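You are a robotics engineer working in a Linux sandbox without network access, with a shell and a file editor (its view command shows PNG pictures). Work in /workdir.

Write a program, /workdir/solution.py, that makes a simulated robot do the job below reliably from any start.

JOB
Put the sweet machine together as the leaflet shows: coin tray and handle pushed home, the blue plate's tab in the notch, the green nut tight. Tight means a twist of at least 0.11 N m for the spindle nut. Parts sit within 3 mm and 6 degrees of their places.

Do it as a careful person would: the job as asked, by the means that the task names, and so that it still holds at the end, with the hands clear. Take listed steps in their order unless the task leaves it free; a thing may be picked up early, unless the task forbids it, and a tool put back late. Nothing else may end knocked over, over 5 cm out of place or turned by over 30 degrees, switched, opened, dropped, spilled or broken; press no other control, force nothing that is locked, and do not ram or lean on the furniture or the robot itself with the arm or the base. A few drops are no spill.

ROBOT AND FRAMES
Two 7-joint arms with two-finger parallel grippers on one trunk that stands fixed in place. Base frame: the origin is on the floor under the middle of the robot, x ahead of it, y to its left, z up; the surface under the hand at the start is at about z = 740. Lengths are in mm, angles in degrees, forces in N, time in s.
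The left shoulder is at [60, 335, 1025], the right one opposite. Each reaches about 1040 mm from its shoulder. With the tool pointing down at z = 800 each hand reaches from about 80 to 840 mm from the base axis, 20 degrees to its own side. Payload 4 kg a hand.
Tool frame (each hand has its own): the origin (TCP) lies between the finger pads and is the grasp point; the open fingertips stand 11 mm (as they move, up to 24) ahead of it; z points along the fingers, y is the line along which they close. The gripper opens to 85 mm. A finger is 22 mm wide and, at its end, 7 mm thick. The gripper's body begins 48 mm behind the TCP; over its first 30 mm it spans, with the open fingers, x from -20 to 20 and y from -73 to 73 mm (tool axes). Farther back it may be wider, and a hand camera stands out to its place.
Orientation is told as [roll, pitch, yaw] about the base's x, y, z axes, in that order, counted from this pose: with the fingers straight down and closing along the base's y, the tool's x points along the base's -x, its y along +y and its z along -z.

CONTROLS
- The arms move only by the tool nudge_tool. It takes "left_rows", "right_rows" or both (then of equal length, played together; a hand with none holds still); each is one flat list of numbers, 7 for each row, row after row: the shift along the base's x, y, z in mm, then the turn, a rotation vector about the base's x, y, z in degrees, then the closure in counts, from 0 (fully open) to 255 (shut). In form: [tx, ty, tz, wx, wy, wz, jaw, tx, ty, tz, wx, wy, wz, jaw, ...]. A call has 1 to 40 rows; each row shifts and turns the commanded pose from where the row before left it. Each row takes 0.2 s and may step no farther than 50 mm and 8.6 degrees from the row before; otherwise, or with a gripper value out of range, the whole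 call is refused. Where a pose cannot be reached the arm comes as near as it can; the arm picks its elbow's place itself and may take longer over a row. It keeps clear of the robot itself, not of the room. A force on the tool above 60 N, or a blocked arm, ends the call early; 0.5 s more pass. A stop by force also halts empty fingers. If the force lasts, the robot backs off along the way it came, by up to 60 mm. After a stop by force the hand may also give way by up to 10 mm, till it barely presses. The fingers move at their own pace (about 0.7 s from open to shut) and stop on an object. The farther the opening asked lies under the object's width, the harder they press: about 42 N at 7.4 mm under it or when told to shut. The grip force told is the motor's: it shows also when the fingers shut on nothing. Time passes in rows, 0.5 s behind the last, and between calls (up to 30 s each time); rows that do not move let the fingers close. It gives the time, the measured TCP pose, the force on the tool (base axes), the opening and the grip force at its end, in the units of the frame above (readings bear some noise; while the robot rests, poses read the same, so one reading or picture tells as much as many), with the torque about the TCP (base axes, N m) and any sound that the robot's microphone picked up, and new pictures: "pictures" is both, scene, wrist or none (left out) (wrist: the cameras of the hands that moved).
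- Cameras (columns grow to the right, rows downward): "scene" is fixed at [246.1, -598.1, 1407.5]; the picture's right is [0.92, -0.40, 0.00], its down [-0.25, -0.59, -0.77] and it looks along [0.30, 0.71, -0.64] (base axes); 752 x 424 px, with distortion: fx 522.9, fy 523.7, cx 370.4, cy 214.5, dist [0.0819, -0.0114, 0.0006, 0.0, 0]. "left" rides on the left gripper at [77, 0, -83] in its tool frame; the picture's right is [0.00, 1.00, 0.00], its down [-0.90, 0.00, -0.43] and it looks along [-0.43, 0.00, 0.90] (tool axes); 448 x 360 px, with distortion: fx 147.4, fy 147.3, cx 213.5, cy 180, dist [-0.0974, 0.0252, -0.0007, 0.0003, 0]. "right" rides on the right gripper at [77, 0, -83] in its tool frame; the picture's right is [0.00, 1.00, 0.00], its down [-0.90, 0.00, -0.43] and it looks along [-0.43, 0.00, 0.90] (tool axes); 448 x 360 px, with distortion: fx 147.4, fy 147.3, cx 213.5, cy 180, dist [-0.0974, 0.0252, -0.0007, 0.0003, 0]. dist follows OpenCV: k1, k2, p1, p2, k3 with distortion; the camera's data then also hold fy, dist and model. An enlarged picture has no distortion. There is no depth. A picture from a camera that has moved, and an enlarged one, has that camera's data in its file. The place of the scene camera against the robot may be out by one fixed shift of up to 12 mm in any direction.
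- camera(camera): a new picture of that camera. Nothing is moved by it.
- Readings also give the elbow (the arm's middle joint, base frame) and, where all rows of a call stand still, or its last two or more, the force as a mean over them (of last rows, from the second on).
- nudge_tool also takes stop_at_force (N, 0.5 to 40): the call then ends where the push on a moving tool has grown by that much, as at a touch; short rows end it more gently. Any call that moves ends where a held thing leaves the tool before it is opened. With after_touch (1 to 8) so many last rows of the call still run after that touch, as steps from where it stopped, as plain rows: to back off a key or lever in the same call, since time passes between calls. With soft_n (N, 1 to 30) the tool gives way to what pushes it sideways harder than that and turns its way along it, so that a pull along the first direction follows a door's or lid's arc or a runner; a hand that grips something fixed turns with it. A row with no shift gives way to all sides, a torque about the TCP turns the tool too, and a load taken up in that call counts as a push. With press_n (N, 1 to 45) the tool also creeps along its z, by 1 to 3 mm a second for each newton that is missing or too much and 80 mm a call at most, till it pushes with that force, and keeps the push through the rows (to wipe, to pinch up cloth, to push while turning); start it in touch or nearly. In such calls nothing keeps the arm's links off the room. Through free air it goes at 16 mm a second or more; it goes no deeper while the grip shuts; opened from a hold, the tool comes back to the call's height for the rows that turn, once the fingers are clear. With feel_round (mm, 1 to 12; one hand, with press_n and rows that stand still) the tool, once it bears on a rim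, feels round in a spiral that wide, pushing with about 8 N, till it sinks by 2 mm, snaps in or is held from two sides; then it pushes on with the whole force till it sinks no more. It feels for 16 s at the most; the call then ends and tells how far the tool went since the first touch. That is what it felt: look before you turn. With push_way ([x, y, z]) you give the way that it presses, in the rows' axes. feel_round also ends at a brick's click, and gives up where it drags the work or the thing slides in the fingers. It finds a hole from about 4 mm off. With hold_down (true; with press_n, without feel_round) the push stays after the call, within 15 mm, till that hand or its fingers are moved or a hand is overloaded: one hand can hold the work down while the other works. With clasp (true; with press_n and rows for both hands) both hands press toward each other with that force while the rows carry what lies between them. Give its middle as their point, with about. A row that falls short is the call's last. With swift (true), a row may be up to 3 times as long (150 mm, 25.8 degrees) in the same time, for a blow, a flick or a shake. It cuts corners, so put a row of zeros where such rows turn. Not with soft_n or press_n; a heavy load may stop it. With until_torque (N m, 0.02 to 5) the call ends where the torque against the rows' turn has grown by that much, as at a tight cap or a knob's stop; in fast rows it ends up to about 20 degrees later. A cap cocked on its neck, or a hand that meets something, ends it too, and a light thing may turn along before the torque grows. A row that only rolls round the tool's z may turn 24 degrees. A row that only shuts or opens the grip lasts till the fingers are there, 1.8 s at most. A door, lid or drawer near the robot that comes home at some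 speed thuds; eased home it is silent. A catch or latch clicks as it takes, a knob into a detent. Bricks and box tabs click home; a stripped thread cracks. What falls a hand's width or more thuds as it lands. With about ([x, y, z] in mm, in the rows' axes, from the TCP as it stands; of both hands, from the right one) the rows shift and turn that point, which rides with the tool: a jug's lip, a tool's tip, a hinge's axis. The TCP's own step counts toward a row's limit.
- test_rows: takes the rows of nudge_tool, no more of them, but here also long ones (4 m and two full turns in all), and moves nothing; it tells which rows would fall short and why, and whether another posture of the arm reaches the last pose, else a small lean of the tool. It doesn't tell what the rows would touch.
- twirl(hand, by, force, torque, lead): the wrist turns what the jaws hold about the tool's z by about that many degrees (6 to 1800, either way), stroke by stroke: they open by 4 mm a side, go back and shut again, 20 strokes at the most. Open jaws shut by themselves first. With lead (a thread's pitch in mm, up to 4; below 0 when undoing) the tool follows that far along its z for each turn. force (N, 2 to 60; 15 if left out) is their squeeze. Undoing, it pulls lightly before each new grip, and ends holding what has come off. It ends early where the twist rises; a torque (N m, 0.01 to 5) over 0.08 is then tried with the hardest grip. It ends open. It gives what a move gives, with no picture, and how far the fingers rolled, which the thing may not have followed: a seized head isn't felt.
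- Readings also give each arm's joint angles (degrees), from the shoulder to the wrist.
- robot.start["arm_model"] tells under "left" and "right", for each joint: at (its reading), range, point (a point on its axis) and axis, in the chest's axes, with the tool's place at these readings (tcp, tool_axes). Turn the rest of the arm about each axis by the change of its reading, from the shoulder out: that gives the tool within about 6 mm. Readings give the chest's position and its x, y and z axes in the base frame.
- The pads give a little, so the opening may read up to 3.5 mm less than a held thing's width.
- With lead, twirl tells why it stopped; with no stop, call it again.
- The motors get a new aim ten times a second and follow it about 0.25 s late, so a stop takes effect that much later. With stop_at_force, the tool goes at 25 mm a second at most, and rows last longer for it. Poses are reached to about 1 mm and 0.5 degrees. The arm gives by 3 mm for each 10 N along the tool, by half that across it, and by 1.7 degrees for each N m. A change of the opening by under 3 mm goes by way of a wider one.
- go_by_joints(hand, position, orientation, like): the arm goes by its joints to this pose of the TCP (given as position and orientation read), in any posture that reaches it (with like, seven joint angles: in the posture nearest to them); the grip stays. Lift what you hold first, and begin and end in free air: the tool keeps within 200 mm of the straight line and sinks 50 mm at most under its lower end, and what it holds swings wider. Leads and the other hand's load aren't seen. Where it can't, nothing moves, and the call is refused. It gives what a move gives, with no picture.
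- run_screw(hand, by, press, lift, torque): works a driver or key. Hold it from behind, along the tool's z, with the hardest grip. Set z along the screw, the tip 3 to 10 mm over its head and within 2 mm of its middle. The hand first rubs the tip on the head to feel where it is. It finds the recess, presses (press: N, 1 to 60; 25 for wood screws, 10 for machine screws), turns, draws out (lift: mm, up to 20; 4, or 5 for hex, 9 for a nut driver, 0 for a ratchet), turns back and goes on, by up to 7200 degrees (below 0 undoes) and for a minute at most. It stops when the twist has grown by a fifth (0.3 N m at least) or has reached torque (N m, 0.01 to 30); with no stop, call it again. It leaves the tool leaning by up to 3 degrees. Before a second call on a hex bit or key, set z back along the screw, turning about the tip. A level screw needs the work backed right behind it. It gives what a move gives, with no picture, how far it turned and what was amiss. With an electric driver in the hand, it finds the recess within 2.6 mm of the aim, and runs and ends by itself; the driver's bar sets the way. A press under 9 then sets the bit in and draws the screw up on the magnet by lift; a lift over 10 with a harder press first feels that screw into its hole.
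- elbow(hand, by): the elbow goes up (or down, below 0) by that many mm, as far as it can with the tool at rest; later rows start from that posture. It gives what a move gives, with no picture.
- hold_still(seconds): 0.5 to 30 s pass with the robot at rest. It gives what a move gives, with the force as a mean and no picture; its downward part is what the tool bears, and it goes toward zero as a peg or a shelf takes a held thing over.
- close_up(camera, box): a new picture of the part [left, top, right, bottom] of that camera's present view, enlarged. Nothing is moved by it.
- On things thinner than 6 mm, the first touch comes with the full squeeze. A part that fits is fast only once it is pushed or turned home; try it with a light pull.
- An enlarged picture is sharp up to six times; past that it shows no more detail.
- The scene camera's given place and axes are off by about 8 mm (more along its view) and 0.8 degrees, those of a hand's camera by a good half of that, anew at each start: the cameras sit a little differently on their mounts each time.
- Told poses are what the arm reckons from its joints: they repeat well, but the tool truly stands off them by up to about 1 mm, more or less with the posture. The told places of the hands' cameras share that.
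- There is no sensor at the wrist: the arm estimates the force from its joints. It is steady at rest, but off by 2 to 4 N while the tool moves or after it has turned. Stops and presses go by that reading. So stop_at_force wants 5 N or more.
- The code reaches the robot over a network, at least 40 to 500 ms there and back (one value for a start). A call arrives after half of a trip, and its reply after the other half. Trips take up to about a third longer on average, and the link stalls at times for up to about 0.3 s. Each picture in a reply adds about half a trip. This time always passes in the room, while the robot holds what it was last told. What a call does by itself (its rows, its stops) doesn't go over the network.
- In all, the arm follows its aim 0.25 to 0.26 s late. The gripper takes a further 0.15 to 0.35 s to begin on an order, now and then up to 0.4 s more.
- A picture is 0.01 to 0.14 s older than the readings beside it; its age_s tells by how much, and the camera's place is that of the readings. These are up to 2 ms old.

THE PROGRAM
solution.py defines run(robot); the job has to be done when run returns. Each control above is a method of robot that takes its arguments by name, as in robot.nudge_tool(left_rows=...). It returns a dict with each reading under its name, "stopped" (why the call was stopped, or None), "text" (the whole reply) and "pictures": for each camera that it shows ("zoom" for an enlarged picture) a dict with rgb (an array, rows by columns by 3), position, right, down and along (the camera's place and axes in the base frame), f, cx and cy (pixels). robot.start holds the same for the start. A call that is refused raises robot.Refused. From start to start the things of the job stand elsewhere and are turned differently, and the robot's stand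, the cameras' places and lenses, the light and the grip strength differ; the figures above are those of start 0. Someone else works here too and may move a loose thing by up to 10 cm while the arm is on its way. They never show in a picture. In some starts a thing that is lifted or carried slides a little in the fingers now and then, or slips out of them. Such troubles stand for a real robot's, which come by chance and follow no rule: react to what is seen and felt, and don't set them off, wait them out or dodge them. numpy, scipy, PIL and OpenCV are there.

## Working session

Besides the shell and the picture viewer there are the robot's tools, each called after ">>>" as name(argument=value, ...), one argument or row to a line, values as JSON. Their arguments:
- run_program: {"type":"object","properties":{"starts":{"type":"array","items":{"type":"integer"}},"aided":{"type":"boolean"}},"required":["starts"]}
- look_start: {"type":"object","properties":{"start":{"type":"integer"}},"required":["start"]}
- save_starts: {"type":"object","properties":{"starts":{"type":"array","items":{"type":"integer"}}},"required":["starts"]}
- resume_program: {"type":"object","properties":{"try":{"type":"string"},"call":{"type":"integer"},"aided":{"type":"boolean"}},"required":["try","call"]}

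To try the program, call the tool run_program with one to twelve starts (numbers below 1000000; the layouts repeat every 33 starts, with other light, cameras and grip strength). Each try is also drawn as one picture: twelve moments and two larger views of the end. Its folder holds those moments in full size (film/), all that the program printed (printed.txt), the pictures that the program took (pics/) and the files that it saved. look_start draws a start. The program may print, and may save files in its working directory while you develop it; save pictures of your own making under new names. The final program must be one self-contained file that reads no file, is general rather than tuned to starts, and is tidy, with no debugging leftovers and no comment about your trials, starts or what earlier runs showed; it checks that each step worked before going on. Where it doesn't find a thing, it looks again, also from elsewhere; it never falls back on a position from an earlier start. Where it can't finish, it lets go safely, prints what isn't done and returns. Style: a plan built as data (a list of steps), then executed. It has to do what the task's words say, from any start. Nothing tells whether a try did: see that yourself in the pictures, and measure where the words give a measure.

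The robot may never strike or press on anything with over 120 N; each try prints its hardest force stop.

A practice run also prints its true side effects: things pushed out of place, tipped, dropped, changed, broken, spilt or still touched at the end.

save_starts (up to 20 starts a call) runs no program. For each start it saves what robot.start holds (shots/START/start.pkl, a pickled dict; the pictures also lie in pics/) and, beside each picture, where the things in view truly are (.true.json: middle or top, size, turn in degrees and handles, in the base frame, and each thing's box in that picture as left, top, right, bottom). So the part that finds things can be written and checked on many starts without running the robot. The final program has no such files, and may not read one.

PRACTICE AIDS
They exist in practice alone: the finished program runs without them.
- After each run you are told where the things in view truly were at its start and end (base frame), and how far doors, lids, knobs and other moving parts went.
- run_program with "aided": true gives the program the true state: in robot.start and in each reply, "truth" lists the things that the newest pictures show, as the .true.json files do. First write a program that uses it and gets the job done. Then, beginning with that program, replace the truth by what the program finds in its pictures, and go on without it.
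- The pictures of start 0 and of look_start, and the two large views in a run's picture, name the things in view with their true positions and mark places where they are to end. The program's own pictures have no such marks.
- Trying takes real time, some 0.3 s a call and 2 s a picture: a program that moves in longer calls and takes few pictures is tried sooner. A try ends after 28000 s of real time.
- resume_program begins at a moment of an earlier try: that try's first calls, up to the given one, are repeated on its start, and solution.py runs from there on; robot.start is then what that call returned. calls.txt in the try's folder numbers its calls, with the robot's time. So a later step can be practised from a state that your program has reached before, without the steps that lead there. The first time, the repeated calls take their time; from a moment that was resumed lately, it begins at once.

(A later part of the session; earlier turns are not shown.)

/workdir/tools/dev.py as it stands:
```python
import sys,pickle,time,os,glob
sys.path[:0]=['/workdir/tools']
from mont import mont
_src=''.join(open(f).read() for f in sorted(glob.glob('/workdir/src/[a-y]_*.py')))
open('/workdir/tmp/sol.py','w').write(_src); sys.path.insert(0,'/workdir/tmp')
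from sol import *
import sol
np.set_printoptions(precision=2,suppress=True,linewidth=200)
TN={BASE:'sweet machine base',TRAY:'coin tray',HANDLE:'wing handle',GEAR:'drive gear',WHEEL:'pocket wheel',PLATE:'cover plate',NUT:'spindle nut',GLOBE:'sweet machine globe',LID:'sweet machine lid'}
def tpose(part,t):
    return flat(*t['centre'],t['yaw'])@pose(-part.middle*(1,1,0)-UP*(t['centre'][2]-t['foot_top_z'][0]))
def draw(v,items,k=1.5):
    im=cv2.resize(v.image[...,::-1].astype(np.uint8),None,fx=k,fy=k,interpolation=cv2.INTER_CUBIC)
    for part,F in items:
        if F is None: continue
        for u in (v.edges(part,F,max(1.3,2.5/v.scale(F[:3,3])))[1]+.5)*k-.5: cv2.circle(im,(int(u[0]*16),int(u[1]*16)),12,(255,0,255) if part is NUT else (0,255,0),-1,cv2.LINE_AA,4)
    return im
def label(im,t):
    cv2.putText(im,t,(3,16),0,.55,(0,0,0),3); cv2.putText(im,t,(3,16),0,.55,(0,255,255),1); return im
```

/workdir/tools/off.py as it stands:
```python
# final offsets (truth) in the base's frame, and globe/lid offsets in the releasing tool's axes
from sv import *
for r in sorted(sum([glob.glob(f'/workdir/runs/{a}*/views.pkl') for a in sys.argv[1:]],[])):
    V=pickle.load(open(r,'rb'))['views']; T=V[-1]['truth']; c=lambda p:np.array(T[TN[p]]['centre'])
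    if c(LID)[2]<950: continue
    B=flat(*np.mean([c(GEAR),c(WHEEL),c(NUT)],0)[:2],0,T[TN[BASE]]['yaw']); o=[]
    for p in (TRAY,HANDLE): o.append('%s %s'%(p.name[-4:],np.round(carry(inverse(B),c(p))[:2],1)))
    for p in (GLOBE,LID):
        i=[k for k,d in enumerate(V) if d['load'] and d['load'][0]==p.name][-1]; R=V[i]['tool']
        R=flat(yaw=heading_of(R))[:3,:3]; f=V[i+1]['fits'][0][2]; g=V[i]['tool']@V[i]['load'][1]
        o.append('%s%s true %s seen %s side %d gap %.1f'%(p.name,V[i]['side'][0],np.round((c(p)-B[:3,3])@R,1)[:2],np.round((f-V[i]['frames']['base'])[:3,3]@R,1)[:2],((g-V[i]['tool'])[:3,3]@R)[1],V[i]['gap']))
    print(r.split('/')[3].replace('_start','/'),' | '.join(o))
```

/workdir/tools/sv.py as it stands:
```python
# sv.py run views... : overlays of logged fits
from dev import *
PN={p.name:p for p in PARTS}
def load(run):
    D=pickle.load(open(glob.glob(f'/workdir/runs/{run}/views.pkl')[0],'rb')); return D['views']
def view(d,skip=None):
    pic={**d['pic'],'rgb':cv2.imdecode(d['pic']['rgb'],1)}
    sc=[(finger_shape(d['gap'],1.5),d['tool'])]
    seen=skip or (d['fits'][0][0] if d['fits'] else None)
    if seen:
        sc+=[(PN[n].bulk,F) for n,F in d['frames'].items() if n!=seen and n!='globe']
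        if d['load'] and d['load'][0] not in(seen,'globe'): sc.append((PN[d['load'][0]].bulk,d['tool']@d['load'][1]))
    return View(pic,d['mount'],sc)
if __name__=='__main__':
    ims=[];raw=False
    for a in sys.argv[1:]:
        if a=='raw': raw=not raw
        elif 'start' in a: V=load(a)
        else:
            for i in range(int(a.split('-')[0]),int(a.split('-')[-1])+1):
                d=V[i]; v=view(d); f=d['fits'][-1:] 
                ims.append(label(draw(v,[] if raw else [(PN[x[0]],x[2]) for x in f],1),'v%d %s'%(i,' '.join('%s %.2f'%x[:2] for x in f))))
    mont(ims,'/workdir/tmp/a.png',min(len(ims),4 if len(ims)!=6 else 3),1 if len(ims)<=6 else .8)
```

>>> run_program(
  starts=[134,136,137,138,139,140,141,142,145,166],
  aided=true,
)

```text
start 134: the program ran to its end; ended at 792 s after 427 calls; force stops 0; side effects: none; picture: runs/071_start134/film.png
truly, at the start (base frame, mm): sweet machine base middle [749.0, 89.0, 813.0], turned 90.0 degrees; coin tray middle [492.0, 77.0, 753.0], turned 108.0 degrees; wing handle middle [626.0, -48.0, 748.0], turned -74.0 degrees; drive gear middle [457.0, 289.0, 749.0], turned 114.0 degrees; pocket wheel middle [590.0, 236.0, 751.0], turned -99.0 degrees; cover plate middle [515.0, -40.0, 747.0], turned 10.0 degrees; sweet machine globe middle [767.0, 262.0, 790.0], turned -93.0 degrees; sweet machine lid middle [735.0, -114.0, 761.0], turned -176.0 degrees; spindle nut middle [611.0, 47.0, 748.0], turned -60.0 degrees; square post middle [640.0, 380.0, 841.0], turned -90.0 degrees; brass thumb nut middle [535.0, 350.0, 748.0], turned 90.0 degrees; brass thumb nut middle [500.0, 410.0, 748.0], turned 90.0 degrees; square post middle [720.0, 380.0, 841.0], turned -90.0 degrees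; bottle cap middle [582.0, -280.0, 749.0], turned 90.0 degrees; small soy sauce bottle middle [685.0, -260.0, 801.0], turned 3.0 degrees; post block middle [680.0, 380.0, 754.0], turned -90.0 degrees
truly, at the end (base frame, mm): sweet machine base middle [700.0, 123.0, 813.0], turned -62.0 degrees; coin tray middle [681.0, 111.0, 758.0], turned -62.0 degrees; wing handle middle [638.0, 90.0, 792.0], turned -62.0 degrees; drive gear middle [709.0, 128.0, 824.0], turned 113.0 degrees; pocket wheel middle [709.0, 127.0, 844.0], turned -62.0 degrees; cover plate middle [724.0, 137.0, 862.0], turned -63.0 degrees; sweet machine globe middle [709.0, 128.0, 897.0], turned -93.0 degrees; sweet machine lid middle [709.0, 128.0, 960.0], turned 179.0 degrees; spindle nut middle [708.0, 128.0, 878.0], turned -63.0 degrees; square post middle [640.0, 380.0, 841.0], turned -90.0 degrees; brass thumb nut middle [500.0, 410.0, 748.0], turned 90.0 degrees; peg hook middle [567.0, 551.0, 769.0], turned -90.0 degrees; bottle cap middle [594.0, -460.0, 749.0], turned 90.0 degrees; bottle cap middle [582.0, -400.0, 749.0], turned 90.0 degrees; peg hook middle [567.0, 617.0, 769.0], turned -90.0 degrees; brass thumb nut middle [535.0, 350.0, 748.0], turned 90.0 degrees
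The sweet machine is put together.
t 792.3 real 836 views 109

start 136: the program ran to its end; ended at 824 s after 415 calls; force stops 0; side effects: none; picture: runs/071_start136/film.png
truly, at the start (base frame, mm): sweet machine base middle [747.0, 25.0, 813.0], turned -113.0 degrees; coin tray middle [485.0, -69.0, 753.0], turned 34.0 degrees; wing handle middle [584.0, -15.0, 748.0], turned 113.0 degrees; drive gear middle [529.0, 57.0, 749.0], turned 5.0 degrees; pocket wheel middle [589.0, 194.0, 751.0], turned -93.0 degrees; cover plate middle [571.0, -208.0, 747.0], turned 136.0 degrees; sweet machine globe middle [733.0, 216.0, 790.0], turned -88.0 degrees; sweet machine lid middle [725.0, -138.0, 761.0], turned -90.0 degrees; spindle nut middle [600.0, -91.0, 748.0], turned -94.0 degrees; square post middle [640.0, 330.0, 841.0], turned -90.0 degrees; brass thumb nut middle [535.0, 300.0, 748.0], turned 90.0 degrees; brass thumb nut middle [500.0, 360.0, 748.0], turned 90.0 degrees; bottle cap middle [582.0, -330.0, 749.0], turned 90.0 degrees; small soy sauce bottle middle [685.0, -310.0, 801.0], turned 3.0 degrees; square post middle [720.0, 330.0, 841.0], turned -90.0 degrees
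truly, at the end (base frame, mm): sweet machine base middle [665.0, 60.0, 813.0], turned -117.0 degrees; coin tray middle [644.0, 70.0, 758.0], turned -117.0 degrees; wing handle middle [602.0, 92.0, 792.0], turned -117.0 degrees; drive gear middle [673.0, 56.0, 824.0], turned 14.0 degrees; pocket wheel middle [673.0, 56.0, 844.0], turned -117.0 degrees; cover plate middle [689.0, 48.0, 862.0], turned -116.0 degrees; sweet machine globe middle [672.0, 56.0, 897.0], turned -112.0 degrees; sweet machine lid middle [672.0, 56.0, 960.0], turned -25.0 degrees; spindle nut middle [673.0, 56.0, 878.0], turned -117.0 degrees; peg hook middle [567.0, 501.0, 769.0], turned -90.0 degrees; peg hook middle [567.0, 567.0, 769.0], turned -90.0 degrees; hook bar middle [472.0, 600.0, 753.0], turned -90.0 degrees; bottle cap middle [582.0, -450.0, 749.0], turned 90.0 degrees; bottle cap middle [594.0, -510.0, 749.0], turned 90.0 degrees; brass thumb nut middle [500.0, 360.0, 748.0], turned 90.0 degrees; square post middle [640.0, 330.0, 841.0], turned -90.0 degrees
The sweet machine is put together.
t 823.9 real 830 views 99

start 137: the program ran to its end; ended at 750 s after 402 calls; force stops 0; side effects: none; picture: runs/071_start137/film.png
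truly, at the start (base frame, mm): sweet machine base middle [622.0, -80.0, 813.0], turned -176.0 degrees; coin tray middle [474.0, -112.0, 753.0], turned -75.0 degrees; wing handle middle [372.0, -50.0, 748.0], turned 39.0 degrees; drive gear middle [357.0, 134.0, 749.0], turned -136.0 degrees; pocket wheel middle [480.0, 18.0, 751.0], turned -177.0 degrees; cover plate middle [471.0, -223.0, 747.0], turned -95.0 degrees; sweet machine globe middle [653.0, 108.0, 790.0], turned -77.0 degrees; sweet machine lid middle [629.0, -241.0, 761.0], turned -83.0 degrees; spindle nut middle [386.0, -224.0, 748.0], turned 56.0 degrees; square post middle [540.0, 230.0, 841.0], turned -90.0 degrees; square post middle [620.0, 230.0, 841.0], turned -90.0 degrees; brass thumb nut middle [435.0, 200.0, 748.0], turned 90.0 degrees; brass thumb nut middle [400.0, 260.0, 748.0], turned 90.0 degrees; post block middle [580.0, 230.0, 754.0], turned -90.0 degrees; peg hook middle [467.0, 401.0, 769.0], turned -90.0 degrees; small soy sauce bottle middle [585.0, -410.0, 801.0], turned 3.0 degrees
truly, at the end (base frame, mm): sweet machine base middle [631.0, -84.0, 813.0], turned -107.0 degrees; coin tray middle [608.0, -78.0, 758.0], turned -107.0 degrees; wing handle middle [563.0, -62.0, 792.0], turned -107.0 degrees; drive gear middle [640.0, -87.0, 824.0], turned -127.0 degrees; pocket wheel middle [639.0, -86.0, 844.0], turned 163.0 degrees; cover plate middle [657.0, -92.0, 862.0], turned -110.0 degrees; sweet machine globe middle [639.0, -86.0, 897.0], turned -72.0 degrees; sweet machine lid middle [639.0, -86.0, 960.0], turned -72.0 degrees; spindle nut middle [639.0, -86.0, 878.0], turned 73.0 degrees; peg hook middle [467.0, 467.0, 769.0], turned -90.0 degrees; peg hook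 middle [467.0, 533.0, 769.0], turned -90.0 degrees; small cooking oil bottle middle [585.0, -485.0, 801.0], turned -16.0 degrees; peg hook middle [467.0, 401.0, 769.0], turned -90.0 degrees; hook rest middle [495.0, 500.0, 754.0], turned -90.0 degrees; small soy sauce bottle middle [585.0, -410.0, 801.0], turned 3.0 degrees; bottle cap middle [494.0, -490.0, 749.0], turned 90.0 degrees
The sweet machine is put together.
t 749.8 real 802 views 96

start 138: the program ran to its end; ended at 910 s after 412 calls; force stops 0; side effects: none; picture: runs/071_start138/film.png
truly, at the start (base frame, mm): sweet machine base middle [556.0, -40.0, 813.0], turned 81.0 degrees; coin tray middle [395.0, -100.0, 753.0], turned 145.0 degrees; wing handle middle [435.0, 91.0, 748.0], turned -171.0 degrees; drive gear middle [393.0, 30.0, 749.0], turned -90.0 degrees; pocket wheel middle [454.0, 191.0, 751.0], turned -41.0 degrees; cover plate middle [706.0, 11.0, 747.0], turned -92.0 degrees; sweet machine globe middle [636.0, 158.0, 790.0], turned -61.0 degrees; sweet machine lid middle [640.0, -199.0, 762.0], turned -2.0 degrees; spindle nut middle [331.0, 54.0, 748.0], turned -177.0 degrees; square post middle [540.0, 330.0, 841.0], turned -90.0 degrees; square post middle [620.0, 330.0, 841.0], turned -90.0 degrees; post block middle [580.0, 330.0, 754.0], turned -90.0 degrees; brass thumb nut middle [435.0, 300.0, 748.0], turned 90.0 degrees; peg hook middle [467.0, 501.0, 769.0], turned -90.0 degrees; brass thumb nut middle [400.0, 360.0, 748.0], turned 90.0 degrees; peg hook middle [467.0, 567.0, 769.0], turned -90.0 degrees
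truly, at the end (base frame, mm): sweet machine base middle [530.0, -43.0, 813.0], turned -47.0 degrees; coin tray middle [512.0, -57.0, 758.0], turned -47.0 degrees; wing handle middle [478.0, -91.0, 792.0], turned -47.0 degrees; drive gear middle [537.0, -37.0, 824.0], turned -82.0 degrees; pocket wheel middle [536.0, -37.0, 844.0], turned -47.0 degrees; cover plate middle [550.0, -25.0, 862.0], turned -50.0 degrees; sweet machine globe middle [537.0, -38.0, 897.0], turned -70.0 degrees; sweet machine lid middle [537.0, -37.0, 960.0], turned 10.0 degrees; spindle nut middle [536.0, -37.0, 878.0], turned 178.0 degrees; peg hook middle [467.0, 501.0, 769.0], turned -90.0 degrees; square post middle [540.0, 330.0, 841.0], turned -90.0 degrees; peg hook middle [467.0, 567.0, 769.0], turned -90.0 degrees; bottle cap middle [494.0, -510.0, 749.0], turned 90.0 degrees; bottle cap middle [482.0, -450.0, 749.0], turned 90.0 degrees; small cooking oil bottle middle [585.0, -385.0, 801.0], turned -16.0 degrees; bottle cap middle [494.0, -390.0, 749.0], turned 90.0 degrees
The sweet machine is put together.
t 910.2 real 883 views 102

start 139: the program ran to its end; ended at 755 s after 411 calls; force stops 0; side effects: none; picture: runs/071_start139/film.png
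truly, at the start (base frame, mm): sweet machine base middle [675.0, -70.0, 813.0], turned -90.0 degrees; coin tray middle [460.0, -16.0, 753.0], turned -171.0 degrees; wing handle middle [572.0, -177.0, 748.0], turned -87.0 degrees; drive gear middle [407.0, 112.0, 749.0], turned -3.0 degrees; pocket wheel middle [520.0, 109.0, 751.0], turned -95.0 degrees; cover plate middle [554.0, -274.0, 747.0], turned 75.0 degrees; sweet machine globe middle [700.0, 101.0, 790.0], turned 27.0 degrees; sweet machine lid middle [693.0, -247.0, 761.0], turned -92.0 degrees; spindle nut middle [503.0, -142.0, 748.0], turned -74.0 degrees; square post middle [590.0, 230.0, 841.0], turned -90.0 degrees; square post middle [670.0, 230.0, 841.0], turned -90.0 degrees; brass thumb nut middle [485.0, 200.0, 748.0], turned 90.0 degrees; post block middle [630.0, 230.0, 754.0], turned -90.0 degrees; brass thumb nut middle [450.0, 260.0, 748.0], turned 90.0 degrees; small soy sauce bottle middle [635.0, -410.0, 801.0], turned 3.0 degrees; bottle cap middle [532.0, -430.0, 749.0], turned 90.0 degrees
truly, at the end (base frame, mm): sweet machine base middle [676.0, -70.0, 813.0], turned -90.0 degrees; coin tray middle [653.0, -70.0, 758.0], turned -90.0 degrees; wing handle middle [605.0, -69.0, 792.0], turned -90.0 degrees; drive gear middle [684.0, -70.0, 824.0], turned -5.0 degrees; pocket wheel middle [685.0, -71.0, 844.0], turned -91.0 degrees; cover plate middle [703.0, -70.0, 862.0], turned -90.0 degrees; sweet machine globe middle [685.0, -69.0, 897.0], turned 25.0 degrees; sweet machine lid middle [684.0, -70.0, 960.0], turned -62.0 degrees; spindle nut middle [685.0, -70.0, 878.0], turned -90.0 degrees; peg hook middle [517.0, 467.0, 769.0], turned -90.0 degrees; peg hook middle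 [517.0, 533.0, 769.0], turned -90.0 degrees; hook bar middle [422.0, 500.0, 753.0], turned -90.0 degrees; peg hook middle [517.0, 401.0, 769.0], turned -90.0 degrees; bottle cap middle [544.0, -490.0, 749.0], turned 90.0 degrees; hook rest middle [545.0, 500.0, 754.0], turned -90.0 degrees; bottle cap middle [532.0, -550.0, 749.0], turned 90.0 degrees
The sweet machine is put together.
t 754.5 real 919 views 101

start 140: the program ran to its end; ended at 756 s after 399 calls; force stops 0; side effects: none; picture: runs/071_start140/film.png
truly, at the start (base frame, mm): sweet machine base middle [725.0, -40.0, 813.0], turned -103.0 degrees; coin tray middle [565.0, -43.0, 753.0], turned -85.0 degrees; wing handle middle [535.0, 36.0, 748.0], turned -38.0 degrees; drive gear middle [457.0, 211.0, 749.0], turned -119.0 degrees; pocket wheel middle [566.0, 163.0, 751.0], turned -12.0 degrees; cover plate middle [525.0, -149.0, 747.0], turned -18.0 degrees; sweet machine globe middle [748.0, 148.0, 790.0], turned -22.0 degrees; sweet machine lid middle [722.0, -233.0, 762.0], turned 53.0 degrees; spindle nut middle [449.0, 3.0, 748.0], turned -92.0 degrees; square post middle [640.0, 280.0, 841.0], turned -90.0 degrees; brass thumb nut middle [500.0, 310.0, 748.0], turned 90.0 degrees; brass thumb nut middle [535.0, 250.0, 748.0], turned 90.0 degrees; square post middle [720.0, 280.0, 841.0], turned -90.0 degrees; peg hook middle [567.0, 451.0, 769.0], turned -90.0 degrees; post block middle [680.0, 280.0, 754.0], turned -90.0 degrees; peg hook middle [567.0, 517.0, 769.0], turned -90.0 degrees
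truly, at the end (base frame, mm): sweet machine base middle [667.0, -59.0, 813.0], turned -102.0 degrees; coin tray middle [645.0, -53.0, 758.0], turned -102.0 degrees; wing handle middle [598.0, -44.0, 792.0], turned -102.0 degrees; drive gear middle [676.0, -61.0, 824.0], turned -106.0 degrees; pocket wheel middle [676.0, -60.0, 844.0], turned -11.0 degrees; cover plate middle [694.0, -64.0, 862.0], turned -104.0 degrees; sweet machine globe middle [676.0, -61.0, 897.0], turned -40.0 degrees; sweet machine lid middle [675.0, -60.0, 960.0], turned 72.0 degrees; spindle nut middle [676.0, -61.0, 878.0], turned -102.0 degrees; hook bar middle [472.0, 550.0, 753.0], turned -90.0 degrees; peg hook middle [567.0, 517.0, 769.0], turned -90.0 degrees; peg hook middle [567.0, 451.0, 769.0], turned -90.0 degrees; bottle cap middle [582.0, -500.0, 749.0], turned 90.0 degrees; peg hook middle [567.0, 583.0, 769.0], turned -90.0 degrees; bottle cap middle [594.0, -440.0, 749.0], turned 90.0 degrees; hook rest middle [595.0, 550.0, 754.0], turned -90.0 degrees
The sweet machine is put together.
t 755.9 real 790 views 99

start 141: the program ran to its end; ended at 987 s after 538 calls; force stops 0; side effects: none; picture: runs/071_start141/film.png
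truly, at the start (base frame, mm): sweet machine base middle [621.0, 95.0, 813.0], turned -94.0 degrees; coin tray middle [478.0, 26.0, 753.0], turned -23.0 degrees; wing handle middle [468.0, 127.0, 748.0], turned 56.0 degrees; drive gear middle [344.0, 298.0, 749.0], turned 46.0 degrees; pocket wheel middle [493.0, 251.0, 751.0], turned -55.0 degrees; cover plate middle [496.0, -97.0, 747.0], turned 92.0 degrees; sweet machine globe middle [665.0, 243.0, 790.0], turned 88.0 degrees; sweet machine lid middle [648.0, -80.0, 761.0], turned -139.0 degrees; spindle nut middle [377.0, 51.0, 748.0], turned 79.0 degrees; square post middle [540.0, 380.0, 841.0], turned -90.0 degrees; square post middle [620.0, 380.0, 841.0], turned -90.0 degrees; brass thumb nut middle [400.0, 410.0, 748.0], turned 90.0 degrees; peg hook middle [467.0, 551.0, 769.0], turned -90.0 degrees; brass thumb nut middle [435.0, 350.0, 748.0], turned 90.0 degrees; post block middle [580.0, 380.0, 754.0], turned -90.0 degrees; peg hook middle [467.0, 617.0, 769.0], turned -90.0 degrees
truly, at the end (base frame, mm): sweet machine base middle [621.0, 95.0, 813.0], turned -94.0 degrees; coin tray middle [598.0, 95.0, 758.0], turned -94.0 degrees; wing handle middle [550.0, 100.0, 792.0], turned -94.0 degrees; drive gear middle [630.0, 94.0, 824.0], turned 6.0 degrees; pocket wheel middle [630.0, 94.0, 844.0], turned -95.0 degrees; cover plate middle [648.0, 93.0, 862.0], turned -96.0 degrees; sweet machine globe middle [630.0, 95.0, 897.0], turned 85.0 degrees; sweet machine lid middle [630.0, 95.0, 960.0], turned -142.0 degrees; spindle nut middle [630.0, 94.0, 878.0], turned 86.0 degrees; square post middle [540.0, 380.0, 841.0], turned -90.0 degrees; peg hook middle [467.0, 551.0, 769.0], turned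 -90.0 degrees; square post middle [620.0, 380.0, 841.0], turned -90.0 degrees; bottle cap middle [494.0, -460.0, 749.0], turned 90.0 degrees; bottle cap middle [482.0, -400.0, 749.0], turned 90.0 degrees; peg hook middle [467.0, 617.0, 769.0], turned -90.0 degrees; brass thumb nut middle [400.0, 410.0, 748.0], turned 90.0 degrees
see that the coin tray is still home: the coin tray is not to be seen in its place
see that the coin tray is still home: found no coin tray
see that the coin tray is still home: the coin tray is not where it was
push the wing handle home: the wing handle is not firm in the fingers
The sweet machine is put together.
t 986.6 real 1156 views 180

start 142: the program ran to its end; ended at 718 s after 399 calls; force stops 0; side effects: none; picture: runs/071_start142/film.png
truly, at the start (base frame, mm): sweet machine base middle [666.0, 38.0, 813.0], turned -92.0 degrees; coin tray middle [424.0, -174.0, 753.0], turned -104.0 degrees; wing handle middle [536.0, 11.0, 748.0], turned -107.0 degrees; drive gear middle [494.0, 85.0, 749.0], turned 76.0 degrees; pocket wheel middle [509.0, 220.0, 751.0], turned 2.0 degrees; cover plate middle [573.0, -103.0, 747.0], turned 18.0 degrees; sweet machine globe middle [710.0, 196.0, 790.0], turned -75.0 degrees; sweet machine lid middle [727.0, -128.0, 761.0], turned -86.0 degrees; spindle nut middle [467.0, -32.0, 748.0], turned -27.0 degrees; square post middle [590.0, 330.0, 841.0], turned -90.0 degrees; square post middle [670.0, 330.0, 841.0], turned -90.0 degrees; peg hook middle [517.0, 501.0, 769.0], turned -90.0 degrees; brass thumb nut middle [450.0, 360.0, 748.0], turned 90.0 degrees; brass thumb nut middle [485.0, 300.0, 748.0], turned 90.0 degrees; post block middle [630.0,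 330.0, 754.0], turned -90.0 degrees; peg hook middle [517.0, 567.0, 769.0], turned -90.0 degrees
truly, at the end (base frame, mm): sweet machine base middle [666.0, 38.0, 813.0], turned -92.0 degrees; coin tray middle [643.0, 38.0, 758.0], turned -92.0 degrees; wing handle middle [595.0, 40.0, 792.0], turned -92.0 degrees; drive gear middle [675.0, 38.0, 824.0], turned 83.0 degrees; pocket wheel middle [675.0, 38.0, 844.0], turned 4.0 degrees; cover plate middle [693.0, 36.0, 862.0], turned -95.0 degrees; sweet machine globe middle [675.0, 37.0, 897.0], turned -78.0 degrees; sweet machine lid middle [675.0, 38.0, 960.0], turned -54.0 degrees; spindle nut middle [675.0, 37.0, 878.0], turned -47.0 degrees; peg hook middle [517.0, 501.0, 769.0], turned -90.0 degrees; peg hook middle [517.0, 567.0, 769.0], turned -90.0 degrees; bottle cap middle [532.0, -450.0, 749.0], turned 90.0 degrees; bottle cap middle [544.0, -510.0, 749.0], turned 90.0 degrees; square post middle [590.0, 330.0, 841.0], turned -90.0 degrees; hook bar middle [422.0, 600.0, 753.0], turned -90.0 degrees; bottle cap middle [544.0, -390.0, 749.0], turned 90.0 degrees
The sweet machine is put together.
t 718.0 real 767 views 103

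start 145: the program ran to its end; ended at 835 s after 461 calls; force stops 0; side effects: none; picture: runs/071_start145/film.png
truly, at the start (base frame, mm): sweet machine base middle [750.0, 24.0, 813.0], turned -92.0 degrees; coin tray middle [482.0, 186.0, 753.0], turned 93.0 degrees; wing handle middle [509.0, 96.0, 748.0], turned 108.0 degrees; drive gear middle [462.0, 283.0, 749.0], turned 39.0 degrees; pocket wheel middle [610.0, 192.0, 751.0], turned -86.0 degrees; cover plate middle [526.0, -140.0, 747.0], turned 16.0 degrees; sweet machine globe middle [750.0, 192.0, 790.0], turned -103.0 degrees; sweet machine lid middle [753.0, -134.0, 761.0], turned -77.0 degrees; spindle nut middle [634.0, 63.0, 748.0], turned -52.0 degrees; square post middle [640.0, 330.0, 841.0], turned -90.0 degrees; brass thumb nut middle [535.0, 300.0, 748.0], turned 90.0 degrees; brass thumb nut middle [500.0, 360.0, 748.0], turned 90.0 degrees; bottle cap middle [582.0, -330.0, 749.0], turned 90.0 degrees; small soy sauce bottle middle [685.0, -310.0, 801.0], turned 3.0 degrees; square post middle [720.0, 330.0, 841.0], turned -90.0 degrees; bottle cap middle [594.0, -390.0, 749.0], turned 90.0 degrees
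truly, at the end (base frame, mm): sweet machine base middle [667.0, 47.0, 813.0], turned -87.0 degrees; coin tray middle [644.0, 46.0, 758.0], turned -87.0 degrees; wing handle middle [596.0, 44.0, 792.0], turned -87.0 degrees; drive gear middle [676.0, 48.0, 824.0], turned 43.0 degrees; pocket wheel middle [676.0, 49.0, 844.0], turned -87.0 degrees; cover plate middle [694.0, 50.0, 862.0], turned -86.0 degrees; sweet machine globe middle [675.0, 49.0, 897.0], turned -117.0 degrees; sweet machine lid middle [675.0, 50.0, 960.0], turned -48.0 degrees; spindle nut middle [676.0, 48.0, 878.0], turned -42.0 degrees; peg hook middle [567.0, 501.0, 769.0], turned -90.0 degrees; peg hook middle [567.0, 567.0, 769.0], turned -90.0 degrees; hook bar middle [472.0, 600.0, 753.0], turned -90.0 degrees; bottle cap middle [582.0, -450.0, 749.0], turned 90.0 degrees; bottle cap middle [594.0, -510.0, 749.0], turned 90.0 degrees; brass thumb nut middle [500.0, 360.0, 748.0], turned 90.0 degrees; square post middle [640.0, 330.0, 841.0], turned -90.0 degrees
put the cover plate on, its tab in the notch: the cover plate does not sit right
The sweet machine is put together.
t 835.0 real 906 views 117

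start 166: the program ran to its end; ended at 836 s after 469 calls; force stops 0; side effects: none; picture: runs/071_start166/film.png
truly, at the start (base frame, mm): sweet machine base middle [648.0, -26.0, 813.0], turned 98.0 degrees; coin tray middle [398.0, -127.0, 753.0], turned -93.0 degrees; wing handle middle [368.0, 6.0, 748.0], turned 43.0 degrees; drive gear middle [472.0, -3.0, 749.0], turned -165.0 degrees; pocket wheel middle [472.0, 141.0, 751.0], turned 110.0 degrees; cover plate middle [427.0, -257.0, 747.0], turned -33.0 degrees; sweet machine globe middle [665.0, 152.0, 790.0], turned -94.0 degrees; sweet machine lid middle [641.0, -196.0, 761.0], turned -90.0 degrees; spindle nut middle [501.0, -84.0, 748.0], turned 152.0 degrees; square post middle [540.0, 280.0, 841.0], turned -90.0 degrees; square post middle [620.0, 280.0, 841.0], turned -90.0 degrees; brass thumb nut middle [435.0, 250.0, 748.0], turned 90.0 degrees; brass thumb nut middle [400.0, 310.0, 748.0], turned 90.0 degrees; small soy sauce bottle middle [585.0, -360.0, 801.0], turned 3.0 degrees; post block middle [580.0, 280.0, 754.0], turned -90.0 degrees; small fish sauce bottle middle [660.0, -360.0, 801.0], turned 10.0 degrees
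truly, at the end (base frame, mm): sweet machine base middle [635.0, -30.0, 813.0], turned -121.0 degrees; coin tray middle [615.0, -19.0, 758.0], turned -121.0 degrees; wing handle middle [574.0, 6.0, 792.0], turned -121.0 degrees; drive gear middle [644.0, -35.0, 824.0], turned -171.0 degrees; pocket wheel middle [643.0, -35.0, 844.0], turned 149.0 degrees; cover plate middle [659.0, -44.0, 862.0], turned -122.0 degrees; sweet machine globe middle [644.0, -35.0, 897.0], turned -88.0 degrees; sweet machine lid middle [644.0, -35.0, 960.0], turned -97.0 degrees; spindle nut middle [643.0, -35.0, 878.0], turned 149.0 degrees; peg hook middle [467.0, 517.0, 769.0], turned -90.0 degrees; peg hook middle [467.0, 451.0, 769.0], turned -90.0 degrees; small cooking oil bottle middle [585.0, -435.0, 801.0], turned -16.0 degrees; bottle cap middle [482.0, -500.0, 749.0], turned 90.0 degrees; peg hook middle [467.0, 583.0, 769.0], turned -90.0 degrees; bottle cap middle [494.0, -440.0, 749.0], turned 90.0 degrees; hook rest middle [495.0, 550.0, 754.0], turned -90.0 degrees
push the coin tray home: the coin tray is not firm in the fingers
put the lid on: the lid is not firm in the fingers
The sweet machine is put together.
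t 835.8 real 897 views 115
```

```bash
cd /workdir && rm -rf tmp/src_071 && cp -r src tmp/src_071; python3 tools/off.py 071 | head -12; grep -E "TROUBLE|> (keep_home|make_room|recover|fit_part)|FIT.*(coin tray|base)|VERIFY|SEATING" runs/071_start141/trace.txt | cut -c1-140 | sed -n '/keep_home/,/fit_part wing/p' | head -50
```

```text
071/134 tray [  1.7 -32.3] | ndle [  0.1 -80.1] | globel true [-0.2  0.4] seen [0.2 0. ] side 55 gap 4.8 | lidl true [0.1 0.5] seen [-0.   1.1] side 0 gap 25.2
071/136 tray [  0.7 -32.2] | ndle [  0.2 -79.6] | globel true [-0. -1.] seen [-0.1 -0.8] side 57 gap 4.4 | lidr true [-0.8  0.5] seen [-1.7 -1.1] side 0 gap 25.8
071/137 tray [  1.2 -32.4] | ndle [ -1.  -80.1] | glober true [-0.5 -0. ] seen [-0.6 -0.1] side 56 gap 4.0 | lidr true [-0.   0.5] seen [-0.2  0.3] side -1 gap 25.6
071/138 tray [ -2.  -31.4] | ndle [ -0.3 -79.5] | globel true [1.1 0.4] seen [0.5 0.4] side 55 gap 4.3 | lidr true [ 0.2 -0.6] seen [ 2.3 -0.2] side 0 gap 25.6
071/139 tray [ -0.3 -31.7] | ndle [ -1.3 -79.7] | glober true [ 1.3 -0.4] seen [0.9 0.4] side -56 gap 4.8 | lidr true [-0.7  0.3] seen [-0.4  0.4] side 0 gap 25.5
071/140 tray [ -1.1 -31.9] | ndle [ -0.1 -79.8] | globel true [ 0.3 -0.1] seen [0.3 0. ] side 55 gap 5.2 | lidr true [-1.1  0.5] seen [-0.8  0.9] side 0 gap 25.2
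071/141 tray [  1.2 -32. ] | ndle [ -0.4 -80.2] | globel true [-0.9  0.4] seen [-0.2  0.4] side 56 gap 4.4 | lidl true [-0.1  1. ] seen [0.2 1. ] side 0 gap 25.7
071/142 tray [  0.8 -32. ] | ndle [  0.5 -80. ] | globel true [0.7 0. ] seen [0.3 0.5] side 56 gap 4.8 | lidr true [0.2 0.3] seen [ 1.1 -0.6] side 0 gap 25.6
071/145 tray [  0.7 -32.1] | ndle [  0.1 -80.1] | globel true [-0.7 -1. ] seen [-0.8 -0.4] side 56 gap 4.8 | lidr true [0.1 1.9] seen [0.5 1.9] side 0 gap 23.2
071/166 tray [  0.9 -32.5] | ndle [  0.6 -80.5] | globel true [0.3 0.6] seen [0.  0.7] side 54 gap 4.7 | lidl true [0.6 0.3] seen [-1.   0.3] side 0 gap 25.6
 213.3  307  119  > keep_home coin tray
 228.0  321  124        FIT v45 base 1.08 [629.5 93.8 740.1] y-93.8 l0.0 n3 TRUE d[-0.5 -0.6] y-94 l0 z740
 228.0  323  125       FIT v46 coin tray 0.61 [597.7 95.4 745.3] y-93.4 l0.1 n1 TRUE d[-0.5 0.4] y-94 l0 z745
 228.0  324  126       FIT v47 coin tray 0.16 [582.1 96.9 745.5] y-93.8 l0.0 n1 TRUE d[-16.1 2.0] y-94 l0 z745
 228.0  325  126       FIT v47 coin tray 0.11 [518.2 101.3 746.5] y-93.9 l0.0 n1 TRUE d[-80.0 6.3] y-94 l0 z745
 228.0  325  126       FIT v47 coin tray 0.57 [597.5 95.0 745.3] y-93.4 l0.0 n1 TRUE d[-0.7 0.0] y-94 l0 z745
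 228.0  326  126       FIT v47 coin tray 0.55 [596.3 95.2 745.3] y-93.7 l0.2 n1 TRUE d[-1.9 0.3] y-94 l0 z745
 228.0  326  126     SEATING coin tray 0.61 False
 228.0  326  126    VERIFY coin tray [0.6 -0.3 0.0] [0.1 0.0 0.5] 0.6
 228.0  326  126 > make_room
 228.0  326  126 > keep_home coin tray
 232.7  331  129       FIT v48 base 1.08 [629.5 93.8 740.0] y-94.0 l0.0 n3 TRUE d[-0.5 -0.6] y-94 l0 z740
 232.7  332  130      FIT v49 coin tray 0.59 [597.8 95.1 745.3] y-93.4 l0.2 n1 TRUE d[-0.4 0.1] y-94 l0 z745
 232.7  333  131      FIT v50 coin tray 0.12 [582.7 97.1 745.5] y-94.0 l0.1 n1 TRUE d[-15.5 2.1] y-94 l0 z745
 232.7  334  131      FIT v50 coin tray 0.11 [518.2 101.6 746.5] y-94.0 l0.0 n1 TRUE d[-80.0 6.6] y-94 l0 z745
 232.7  334  131      FIT v50 coin tray 0.54 [597.8 95.0 745.3] y-93.5 l0.3 n1 TRUE d[-0.4 0.0] y-94 l0 z745
 232.7  334  131      FIT v50 coin tray 0.53 [596.0 95.4 745.3] y-94.0 l0.3 n1 TRUE d[-2.2 0.4] y-94 l0 z745
 232.7  334  131    SEATING coin tray 0.59 False
 232.7  334  131   TROUBLE the coin tray is not to be seen in its place
 232.7  334  131 > recover
 239.8  343  136      FIT v51 base 1.03 [629.4 93.7 740.0] y-93.9 l0.0 n3 TRUE d[-0.5 -0.7] y-94 l0 z740
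 239.8  345  137     FIT v52 coin tray 0.10 [586.0 96.7 745.5] y-93.9 l0.1 n1 TRUE d[-12.2 1.7] y-94 l0 z745
 239.8  345  137     FIT v52 coin tray 0.11 [518.2 101.4 746.5] y-94.0 l0.0 n1 TRUE d[-80.0 6.4] y-94 l0 z745
 239.8  345  137     FIT v52 coin tray 0.64 [597.5 94.8 745.3] y-93.5 l0.0 n1 TRUE d[-0.7 -0.2] y-94 l0 z745
 239.8  346  137     FIT v52 coin tray 0.49 [596.0 95.4 745.3] y-93.9 l0.2 n1 TRUE d[-2.2 0.4] y-94 l0 z745
 239.8  346  137   SEATING coin tray 0.64 True
 245.5  363  144     FIT v57 coin tray 0.77 [256.9 51.0 740.0] y-179.6 l0.0 n3 TRUE d[-341.1 -43.8] y-94 l0 z745
 245.5  365  144     FIT v57 coin tray 0.77 [256.9 51.0 740.0] y-179.6 l0.0 n14 TRUE d[-341.1 -43.8] y-94 l0 z745
 245.5  367  145     FIT v58 coin tray 0.34 [255.6 -310.7 740.0] y-3.0 l0.0 n1 TRUE d[-342.4 -405.9] y-94 l0 z745
 263.2  380  153     FIT v62 base 1.05 [631.0 94.9 740.6] y-4.5 l0.0 n3 TRUE d[9.3 -9.1] y-94 l0 z740
 263.2  381  153     FIT v62 base 1.07 [630.9 94.9 740.7] y-94.5 l0.0 n1 TRUE d[1.0 0.6] y-94 l0 z740
 263.2  390  157     FIT v66 coin tray 0.00 None n0 
 274.8  409  163     FIT v70 coin tray 0.32 [481.8 -45.2 740.0] y-8.7 l0.0 n3 TRUE d[-116.3 -140.4] y-94 l0 z745
 284.7  420  167     FIT v72 coin tray 0.47 [289.9 207.8 740.0] y-0.6 l0.0 n3 TRUE d[-308.1 112.6] y-94 l0 z745
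 294.9  433  173     FIT v74 coin tray 0.00 [471.2 38.7 740.0] y67.5 l0.0 n3 TRUE d[-126.6 -56.3] y-94 l0 z745
 294.9  435  174     FIT v75 coin tray 0.94 [464.5 -315.3 740.0] y-52.4 l0.0 n3 TRUE d[-133.7 -410.4] y-94 l0 z745
 294.9  437  174     FIT v75 coin tray 0.94 [464.5 -315.3 740.0] y-52.4 l0.0 n14 TRUE d[-133.7 -410.4] y-94 l0 z745
 304.6  448  178     FIT v77 coin tray 0.57 [271.4 -143.1 740.0] y-89.8 l0.0 n3 TRUE d[-326.8 -238.1] y-94 l0 z745
 304.6  449  179     FIT v78 coin tray 0.57 [220.9 -488.7 740.0] y31.1 l0.0 n1 TRUE d[-377.0 -583.9] y-94 l0 z745
 312.0  458  183     FIT v80 coin tray 0.53 [244.4 -53.0 740.0] y-180.0 l0.0 n3 TRUE d[-353.6 -147.8] y-94 l0 z745
 312.0  461  184   TROUBLE found no coin tray
 312.0  461  184 > recover
 322.8  465  189      FIT v82 base 1.05 [629.4 94.0 740.0] y-94.0 l0.0 n3 TRUE d[-0.6 -0.3] y-94 l0 z740
 322.8  467  190     FIT v83 coin tray 0.12 [586.2 97.1 745.5] y-94.0 l0.1 n1 TRUE d[-12.0 2.1] y-94 l0 z745
 322.8  467  190     FIT v83 coin tray 0.16 [583.1 97.3 745.5] y-93.9 l0.1 n1 TRUE d[-15.1 2.3] y-94 l0 z745
 322.8  468  190     FIT v83 coin tray 0.59 [597.6 95.2 745.3] y-93.5 l0.0 n1 TRUE d[-0.6 0.2] y-94 l0 z745
 322.8  468  190     FIT v83 coin tray 0.59 [595.2 95.8 745.3] y-93.0 l0.8 n1 TRUE d[-3.0 0.8] y-94 l0 z745
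 322.8  468  190   SEATING coin tray 0.59 True
 328.3  482  197     FIT v88 coin tray 0.65 [278.5 30.6 739.9] y90.2 l0.0 n3 TRUE d[-319.3 -64.4] y-94 l0 z745
 328.3  485  197     FIT v88 coin tray 0.65 [278.4 30.7 739.8] y90.2 l0.0 n14 TRUE d[-319.4 -64.3] y-94 l0 z745
```

```bash
cd /workdir && for r in 071_start145 068_start118; do grep -E "TROUBLE|FIT.*(cover plate)|VERIFY|SEATING" runs/$r/trace.txt | cut -c1-140 | grep -B5 -A3 "does not sit"; done
```

```text
 455.8  566  265       FIT v78 cover plate 0.98 [674.7 47.5 855.8] y-79.0 l3.3 n1 TRUE d[-1.0 0.0] y-79 l4 z854
 455.8  566  265       FIT v78 cover plate 0.98 [674.7 47.5 855.7] y-79.0 l3.3 n1 TRUE d[-1.0 0.0] y-79 l4 z854
 455.8  567  265       FIT v78 cover plate 0.98 [674.8 47.5 854.7] y-79.0 l2.9 n1 TRUE d[-0.9 0.0] y-79 l4 z854
 455.8  567  265     SEATING cover plate 0.98 False
 455.8  567  265    VERIFY cover plate [0.1 0.4 0.7] [2.2 2.5 7.8] 3.2
 455.8  567  265   TROUBLE the cover plate does not sit right
 468.4  584  271     FIT v80 cover plate 0.72 [674.6 47.4 854.6] y-87.5 l2.0 n1 TRUE d[-0.7 -2.8] y-79 l4 z854
 468.4  584  271     FIT v80 cover plate 0.98 [674.8 47.5 854.3] y-79.1 l2.4 n1 TRUE d[-0.8 -0.0] y-79 l4 z854
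 468.4  584  271     FIT v80 cover plate 0.97 [674.8 47.5 854.3] y-79.1 l2.4 n1 TRUE d[-0.8 0.0] y-79 l4 z854
 630.6  736  344       FIT v116 cover plate 1.01 [651.1 138.6 856.3] y-60.2 l1.6 n1 TRUE d[0.3 -0.1] y-60 l4 z854
 630.6  736  344       FIT v116 cover plate 1.01 [651.1 138.6 856.3] y-60.2 l1.6 n1 TRUE d[0.3 -0.1] y-60 l4 z854
 630.6  736  344       FIT v116 cover plate 1.01 [651.1 138.6 856.2] y-60.2 l1.6 n1 TRUE d[0.3 -0.1] y-60 l4 z854
 630.6  736  344     SEATING cover plate 1.01 False
 630.6  736  344    VERIFY cover plate [-0.0 0.1 1.3] [1.0 -1.2 -12.7] 2.5
 630.6  736  344   TROUBLE the cover plate does not sit right
 644.0  750  350     FIT v118 cover plate 0.99 [651.5 138.7 855.8] y-60.5 l3.3 n1 TRUE d[0.7 -0.1] y-60 l4 z854
 644.0  751  350     FIT v118 cover plate 1.00 [651.5 138.7 855.9] y-60.5 l3.2 n1 TRUE d[0.7 -0.1] y-60 l4 z854
 644.0  751  350     FIT v118 cover plate 0.99 [651.5 138.7 855.8] y-60.5 l3.3 n1 TRUE d[0.7 -0.1] y-60 l4 z854
```

```bash
cd /workdir && grep -E "TROUBLE|> (keep_home|make_room|recover|fit_part|take|shift)|FIT.*(coin tray)|VERIFY|SEATING" runs/071_start141/trace.txt | cut -c1-140 | sed -n '/keep_home/,/fit_part wing/p' | awk '$1>328' | head -30; for p in "coin tray" "wing handle" "drive gear" "pocket wheel" "cover plate" "spindle nut" globe lid; do echo -n "$p: "; grep -h "SEATING $p .* False" runs/04[3-9]*/trace.txt runs/06[18]*/trace.txt runs/071*/trace.txt | awk '{print $(NF-1)}' | sort -n | awk '{a[NR]=$1} END{for(i=1;i<=12;i++) printf a[i]" "; print "... med",a[int(NR/2)],"n",NR}'; done; python3 tools/sv.py raw 071_start141 46 49 52 75
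```

```text
 328.3  482  197     FIT v88 coin tray 0.65 [278.5 30.6 739.9] y90.2 l0.0 n3 TRUE d[-319.3 -64.4] y-94 l0 z745
 328.3  485  197     FIT v88 coin tray 0.65 [278.4 30.7 739.8] y90.2 l0.0 n14 TRUE d[-319.4 -64.3] y-94 l0 z745
 328.3  486  197     FIT v88 coin tray 0.67 [263.0 44.9 746.4] y-176.5 l5.9 n3 TRUE d[-335.0 -49.9] y-94 l0 z745
 328.3  487  197     FIT v88 coin tray 0.84 [260.3 49.6 742.8] y-179.6 l3.7 n14 TRUE d[-337.7 -45.2] y-94 l0 z745
 328.3  488  197     FIT v88 coin tray 0.82 [264.3 47.7 747.4] y178.6 l5.5 n3 TRUE d[-333.7 -47.1] y-94 l0 z745
 328.3  489  197     FIT v88 coin tray 0.87 [261.7 49.1 744.5] y-179.9 l3.8 n14 TRUE d[-336.3 -45.7] y-94 l0 z745
 328.3  490  197     FIT v88 coin tray 0.84 [265.2 44.5 749.2] y159.5 l23.4 n3 TRUE d[-332.7 -50.4] y-94 l0 z745
 328.3  491  197     FIT v88 coin tray 0.90 [266.9 43.5 753.3] y159.5 l28.5 n14 TRUE d[-331.1 -51.3] y-94 l0 z745
 328.3  492  197     FIT v88 coin tray 0.86 [264.6 44.7 748.4] y159.5 l23.6 n3 TRUE d[-333.4 -50.1] y-94 l0 z745
 328.3  494  197     FIT v88 coin tray 0.91 [266.5 43.7 752.8] y159.5 l28.6 n14 TRUE d[-331.5 -51.2] y-94 l0 z745
 328.3  495  197     FIT v88 coin tray 0.85 [264.3 44.7 747.8] y159.5 l25.2 n3 TRUE d[-333.6 -50.1] y-94 l0 z745
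 328.3  497  197     FIT v88 coin tray 0.91 [265.8 43.9 752.0] y159.5 l28.8 n14 TRUE d[-332.2 -50.9] y-94 l0 z745
 328.3  497  197     FIT v88 coin tray 0.75 [265.2 47.2 748.6] y-178.6 l3.9 n3 TRUE d[-332.8 -47.6] y-94 l0 z745
 328.3  501  197     FIT v88 coin tray 0.84 [264.9 47.4 748.0] y179.1 l3.8 n14 TRUE d[-333.1 -47.4] y-94 l0 z745
 328.3  502  197     FIT v88 coin tray 0.71 [271.5 52.3 757.4] y-178.7 l8.5 n3 TRUE d[-326.5 -42.5] y-94 l0 z745
 328.3  504  197     FIT v88 coin tray 0.79 [269.8 54.9 758.0] y178.0 l9.2 n14 TRUE d[-328.2 -39.9] y-94 l0 z745
 328.3  505  197     FIT v88 coin tray 0.68 [269.2 37.1 756.1] y-87.7 l29.3 n3 TRUE d[-329.0 -57.9] y-94 l0 z745
 328.3  508  197     FIT v88 coin tray 0.78 [282.5 38.5 758.8] y93.4 l38.1 n14 TRUE d[-315.3 -56.5] y-94 l0 z745
 328.3  509  197     FIT v88 coin tray 0.98 [268.2 41.3 760.9] y159.6 l30.3 n3 TRUE d[-329.7 -53.5] y-94 l0 z745
 328.3  512  197     FIT v88 coin tray 0.98 [266.8 41.8 760.2] y159.6 l31.9 n14 TRUE d[-331.2 -53.0] y-94 l0 z745
 328.3  514  197     FIT v88 coin tray 0.85 [270.9 41.3 758.5] y161.7 l24.9 n3 TRUE d[-327.0 -53.5] y-94 l0 z745
 328.3  517  197     FIT v88 coin tray 0.91 [270.2 42.3 757.8] y159.5 l28.2 n14 TRUE d[-327.7 -52.5] y-94 l0 z745
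 328.3  518  197     FIT v88 coin tray 0.80 [286.2 37.5 756.3] y93.6 l32.1 n3 TRUE d[-311.6 -57.5] y-94 l0 z745
 328.3  520  197     FIT v88 coin tray 0.80 [286.1 39.1 754.2] y94.7 l35.6 n14 TRUE d[-311.7 -55.9] y-94 l0 z745
 328.3  520  197     FIT v88 coin tray 0.70 [288.5 38.7 756.6] y85.6 l37.1 n3 TRUE d[-309.3 -56.3] y-94 l0 z745
 328.3  522  197     FIT v88 coin tray 0.84 [281.0 40.7 751.6] y80.0 l44.8 n14 TRUE d[-316.8 -54.3] y-94 l0 z745
 370.0  552  208     FIT v95 coin tray 0.00 None n0 
 370.0  552  208     FIT v95 coin tray 0.00 None n0 
 370.0  552  208     FIT v95 coin tray 0.00 None n0 
 370.0  553  208     FIT v95 coin tray 0.00 None n0 
coin tray: 0.59 0.61 0.77 0.78 0.79 0.81 0.81 0.82 0.82 0.82 0.83 0.85 ... med 1.07 n 80
wing handle: 1.21 1.21 1.23 1.25 1.26 1.26 1.26 1.27 1.27 1.28 1.29 1.29 ... med 1.37 n 74
drive gear: 1.07 1.13 1.14 1.14 1.14 1.15 1.15 1.15 1.15 1.16 1.16 1.17 ... med 1.18 n 39
pocket wheel: 1.08 1.08 1.08 1.08 1.09 1.09 1.09 1.09 1.09 1.09 1.09 1.09 ... med 1.10 n 39
cover plate: 0.85 0.90 0.90 0.92 0.92 0.93 0.94 0.95 0.95 0.95 0.95 0.95 ... med 1.00 n 75
spindle nut: 1.07 1.09 1.10 1.11 1.11 1.11 1.11 1.12 1.12 1.12 1.12 1.13 ... med 1.14 n 106
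globe: 1.08 1.08 1.09 1.10 1.12 1.12 1.13 1.13 1.14 1.15 1.15 1.16 ... med 1.19 n 34
lid: 1.00 1.06 1.06 1.06 1.06 1.06 1.07 1.07 1.07 1.07 1.07 1.08 ... med 1.09 n 34
```

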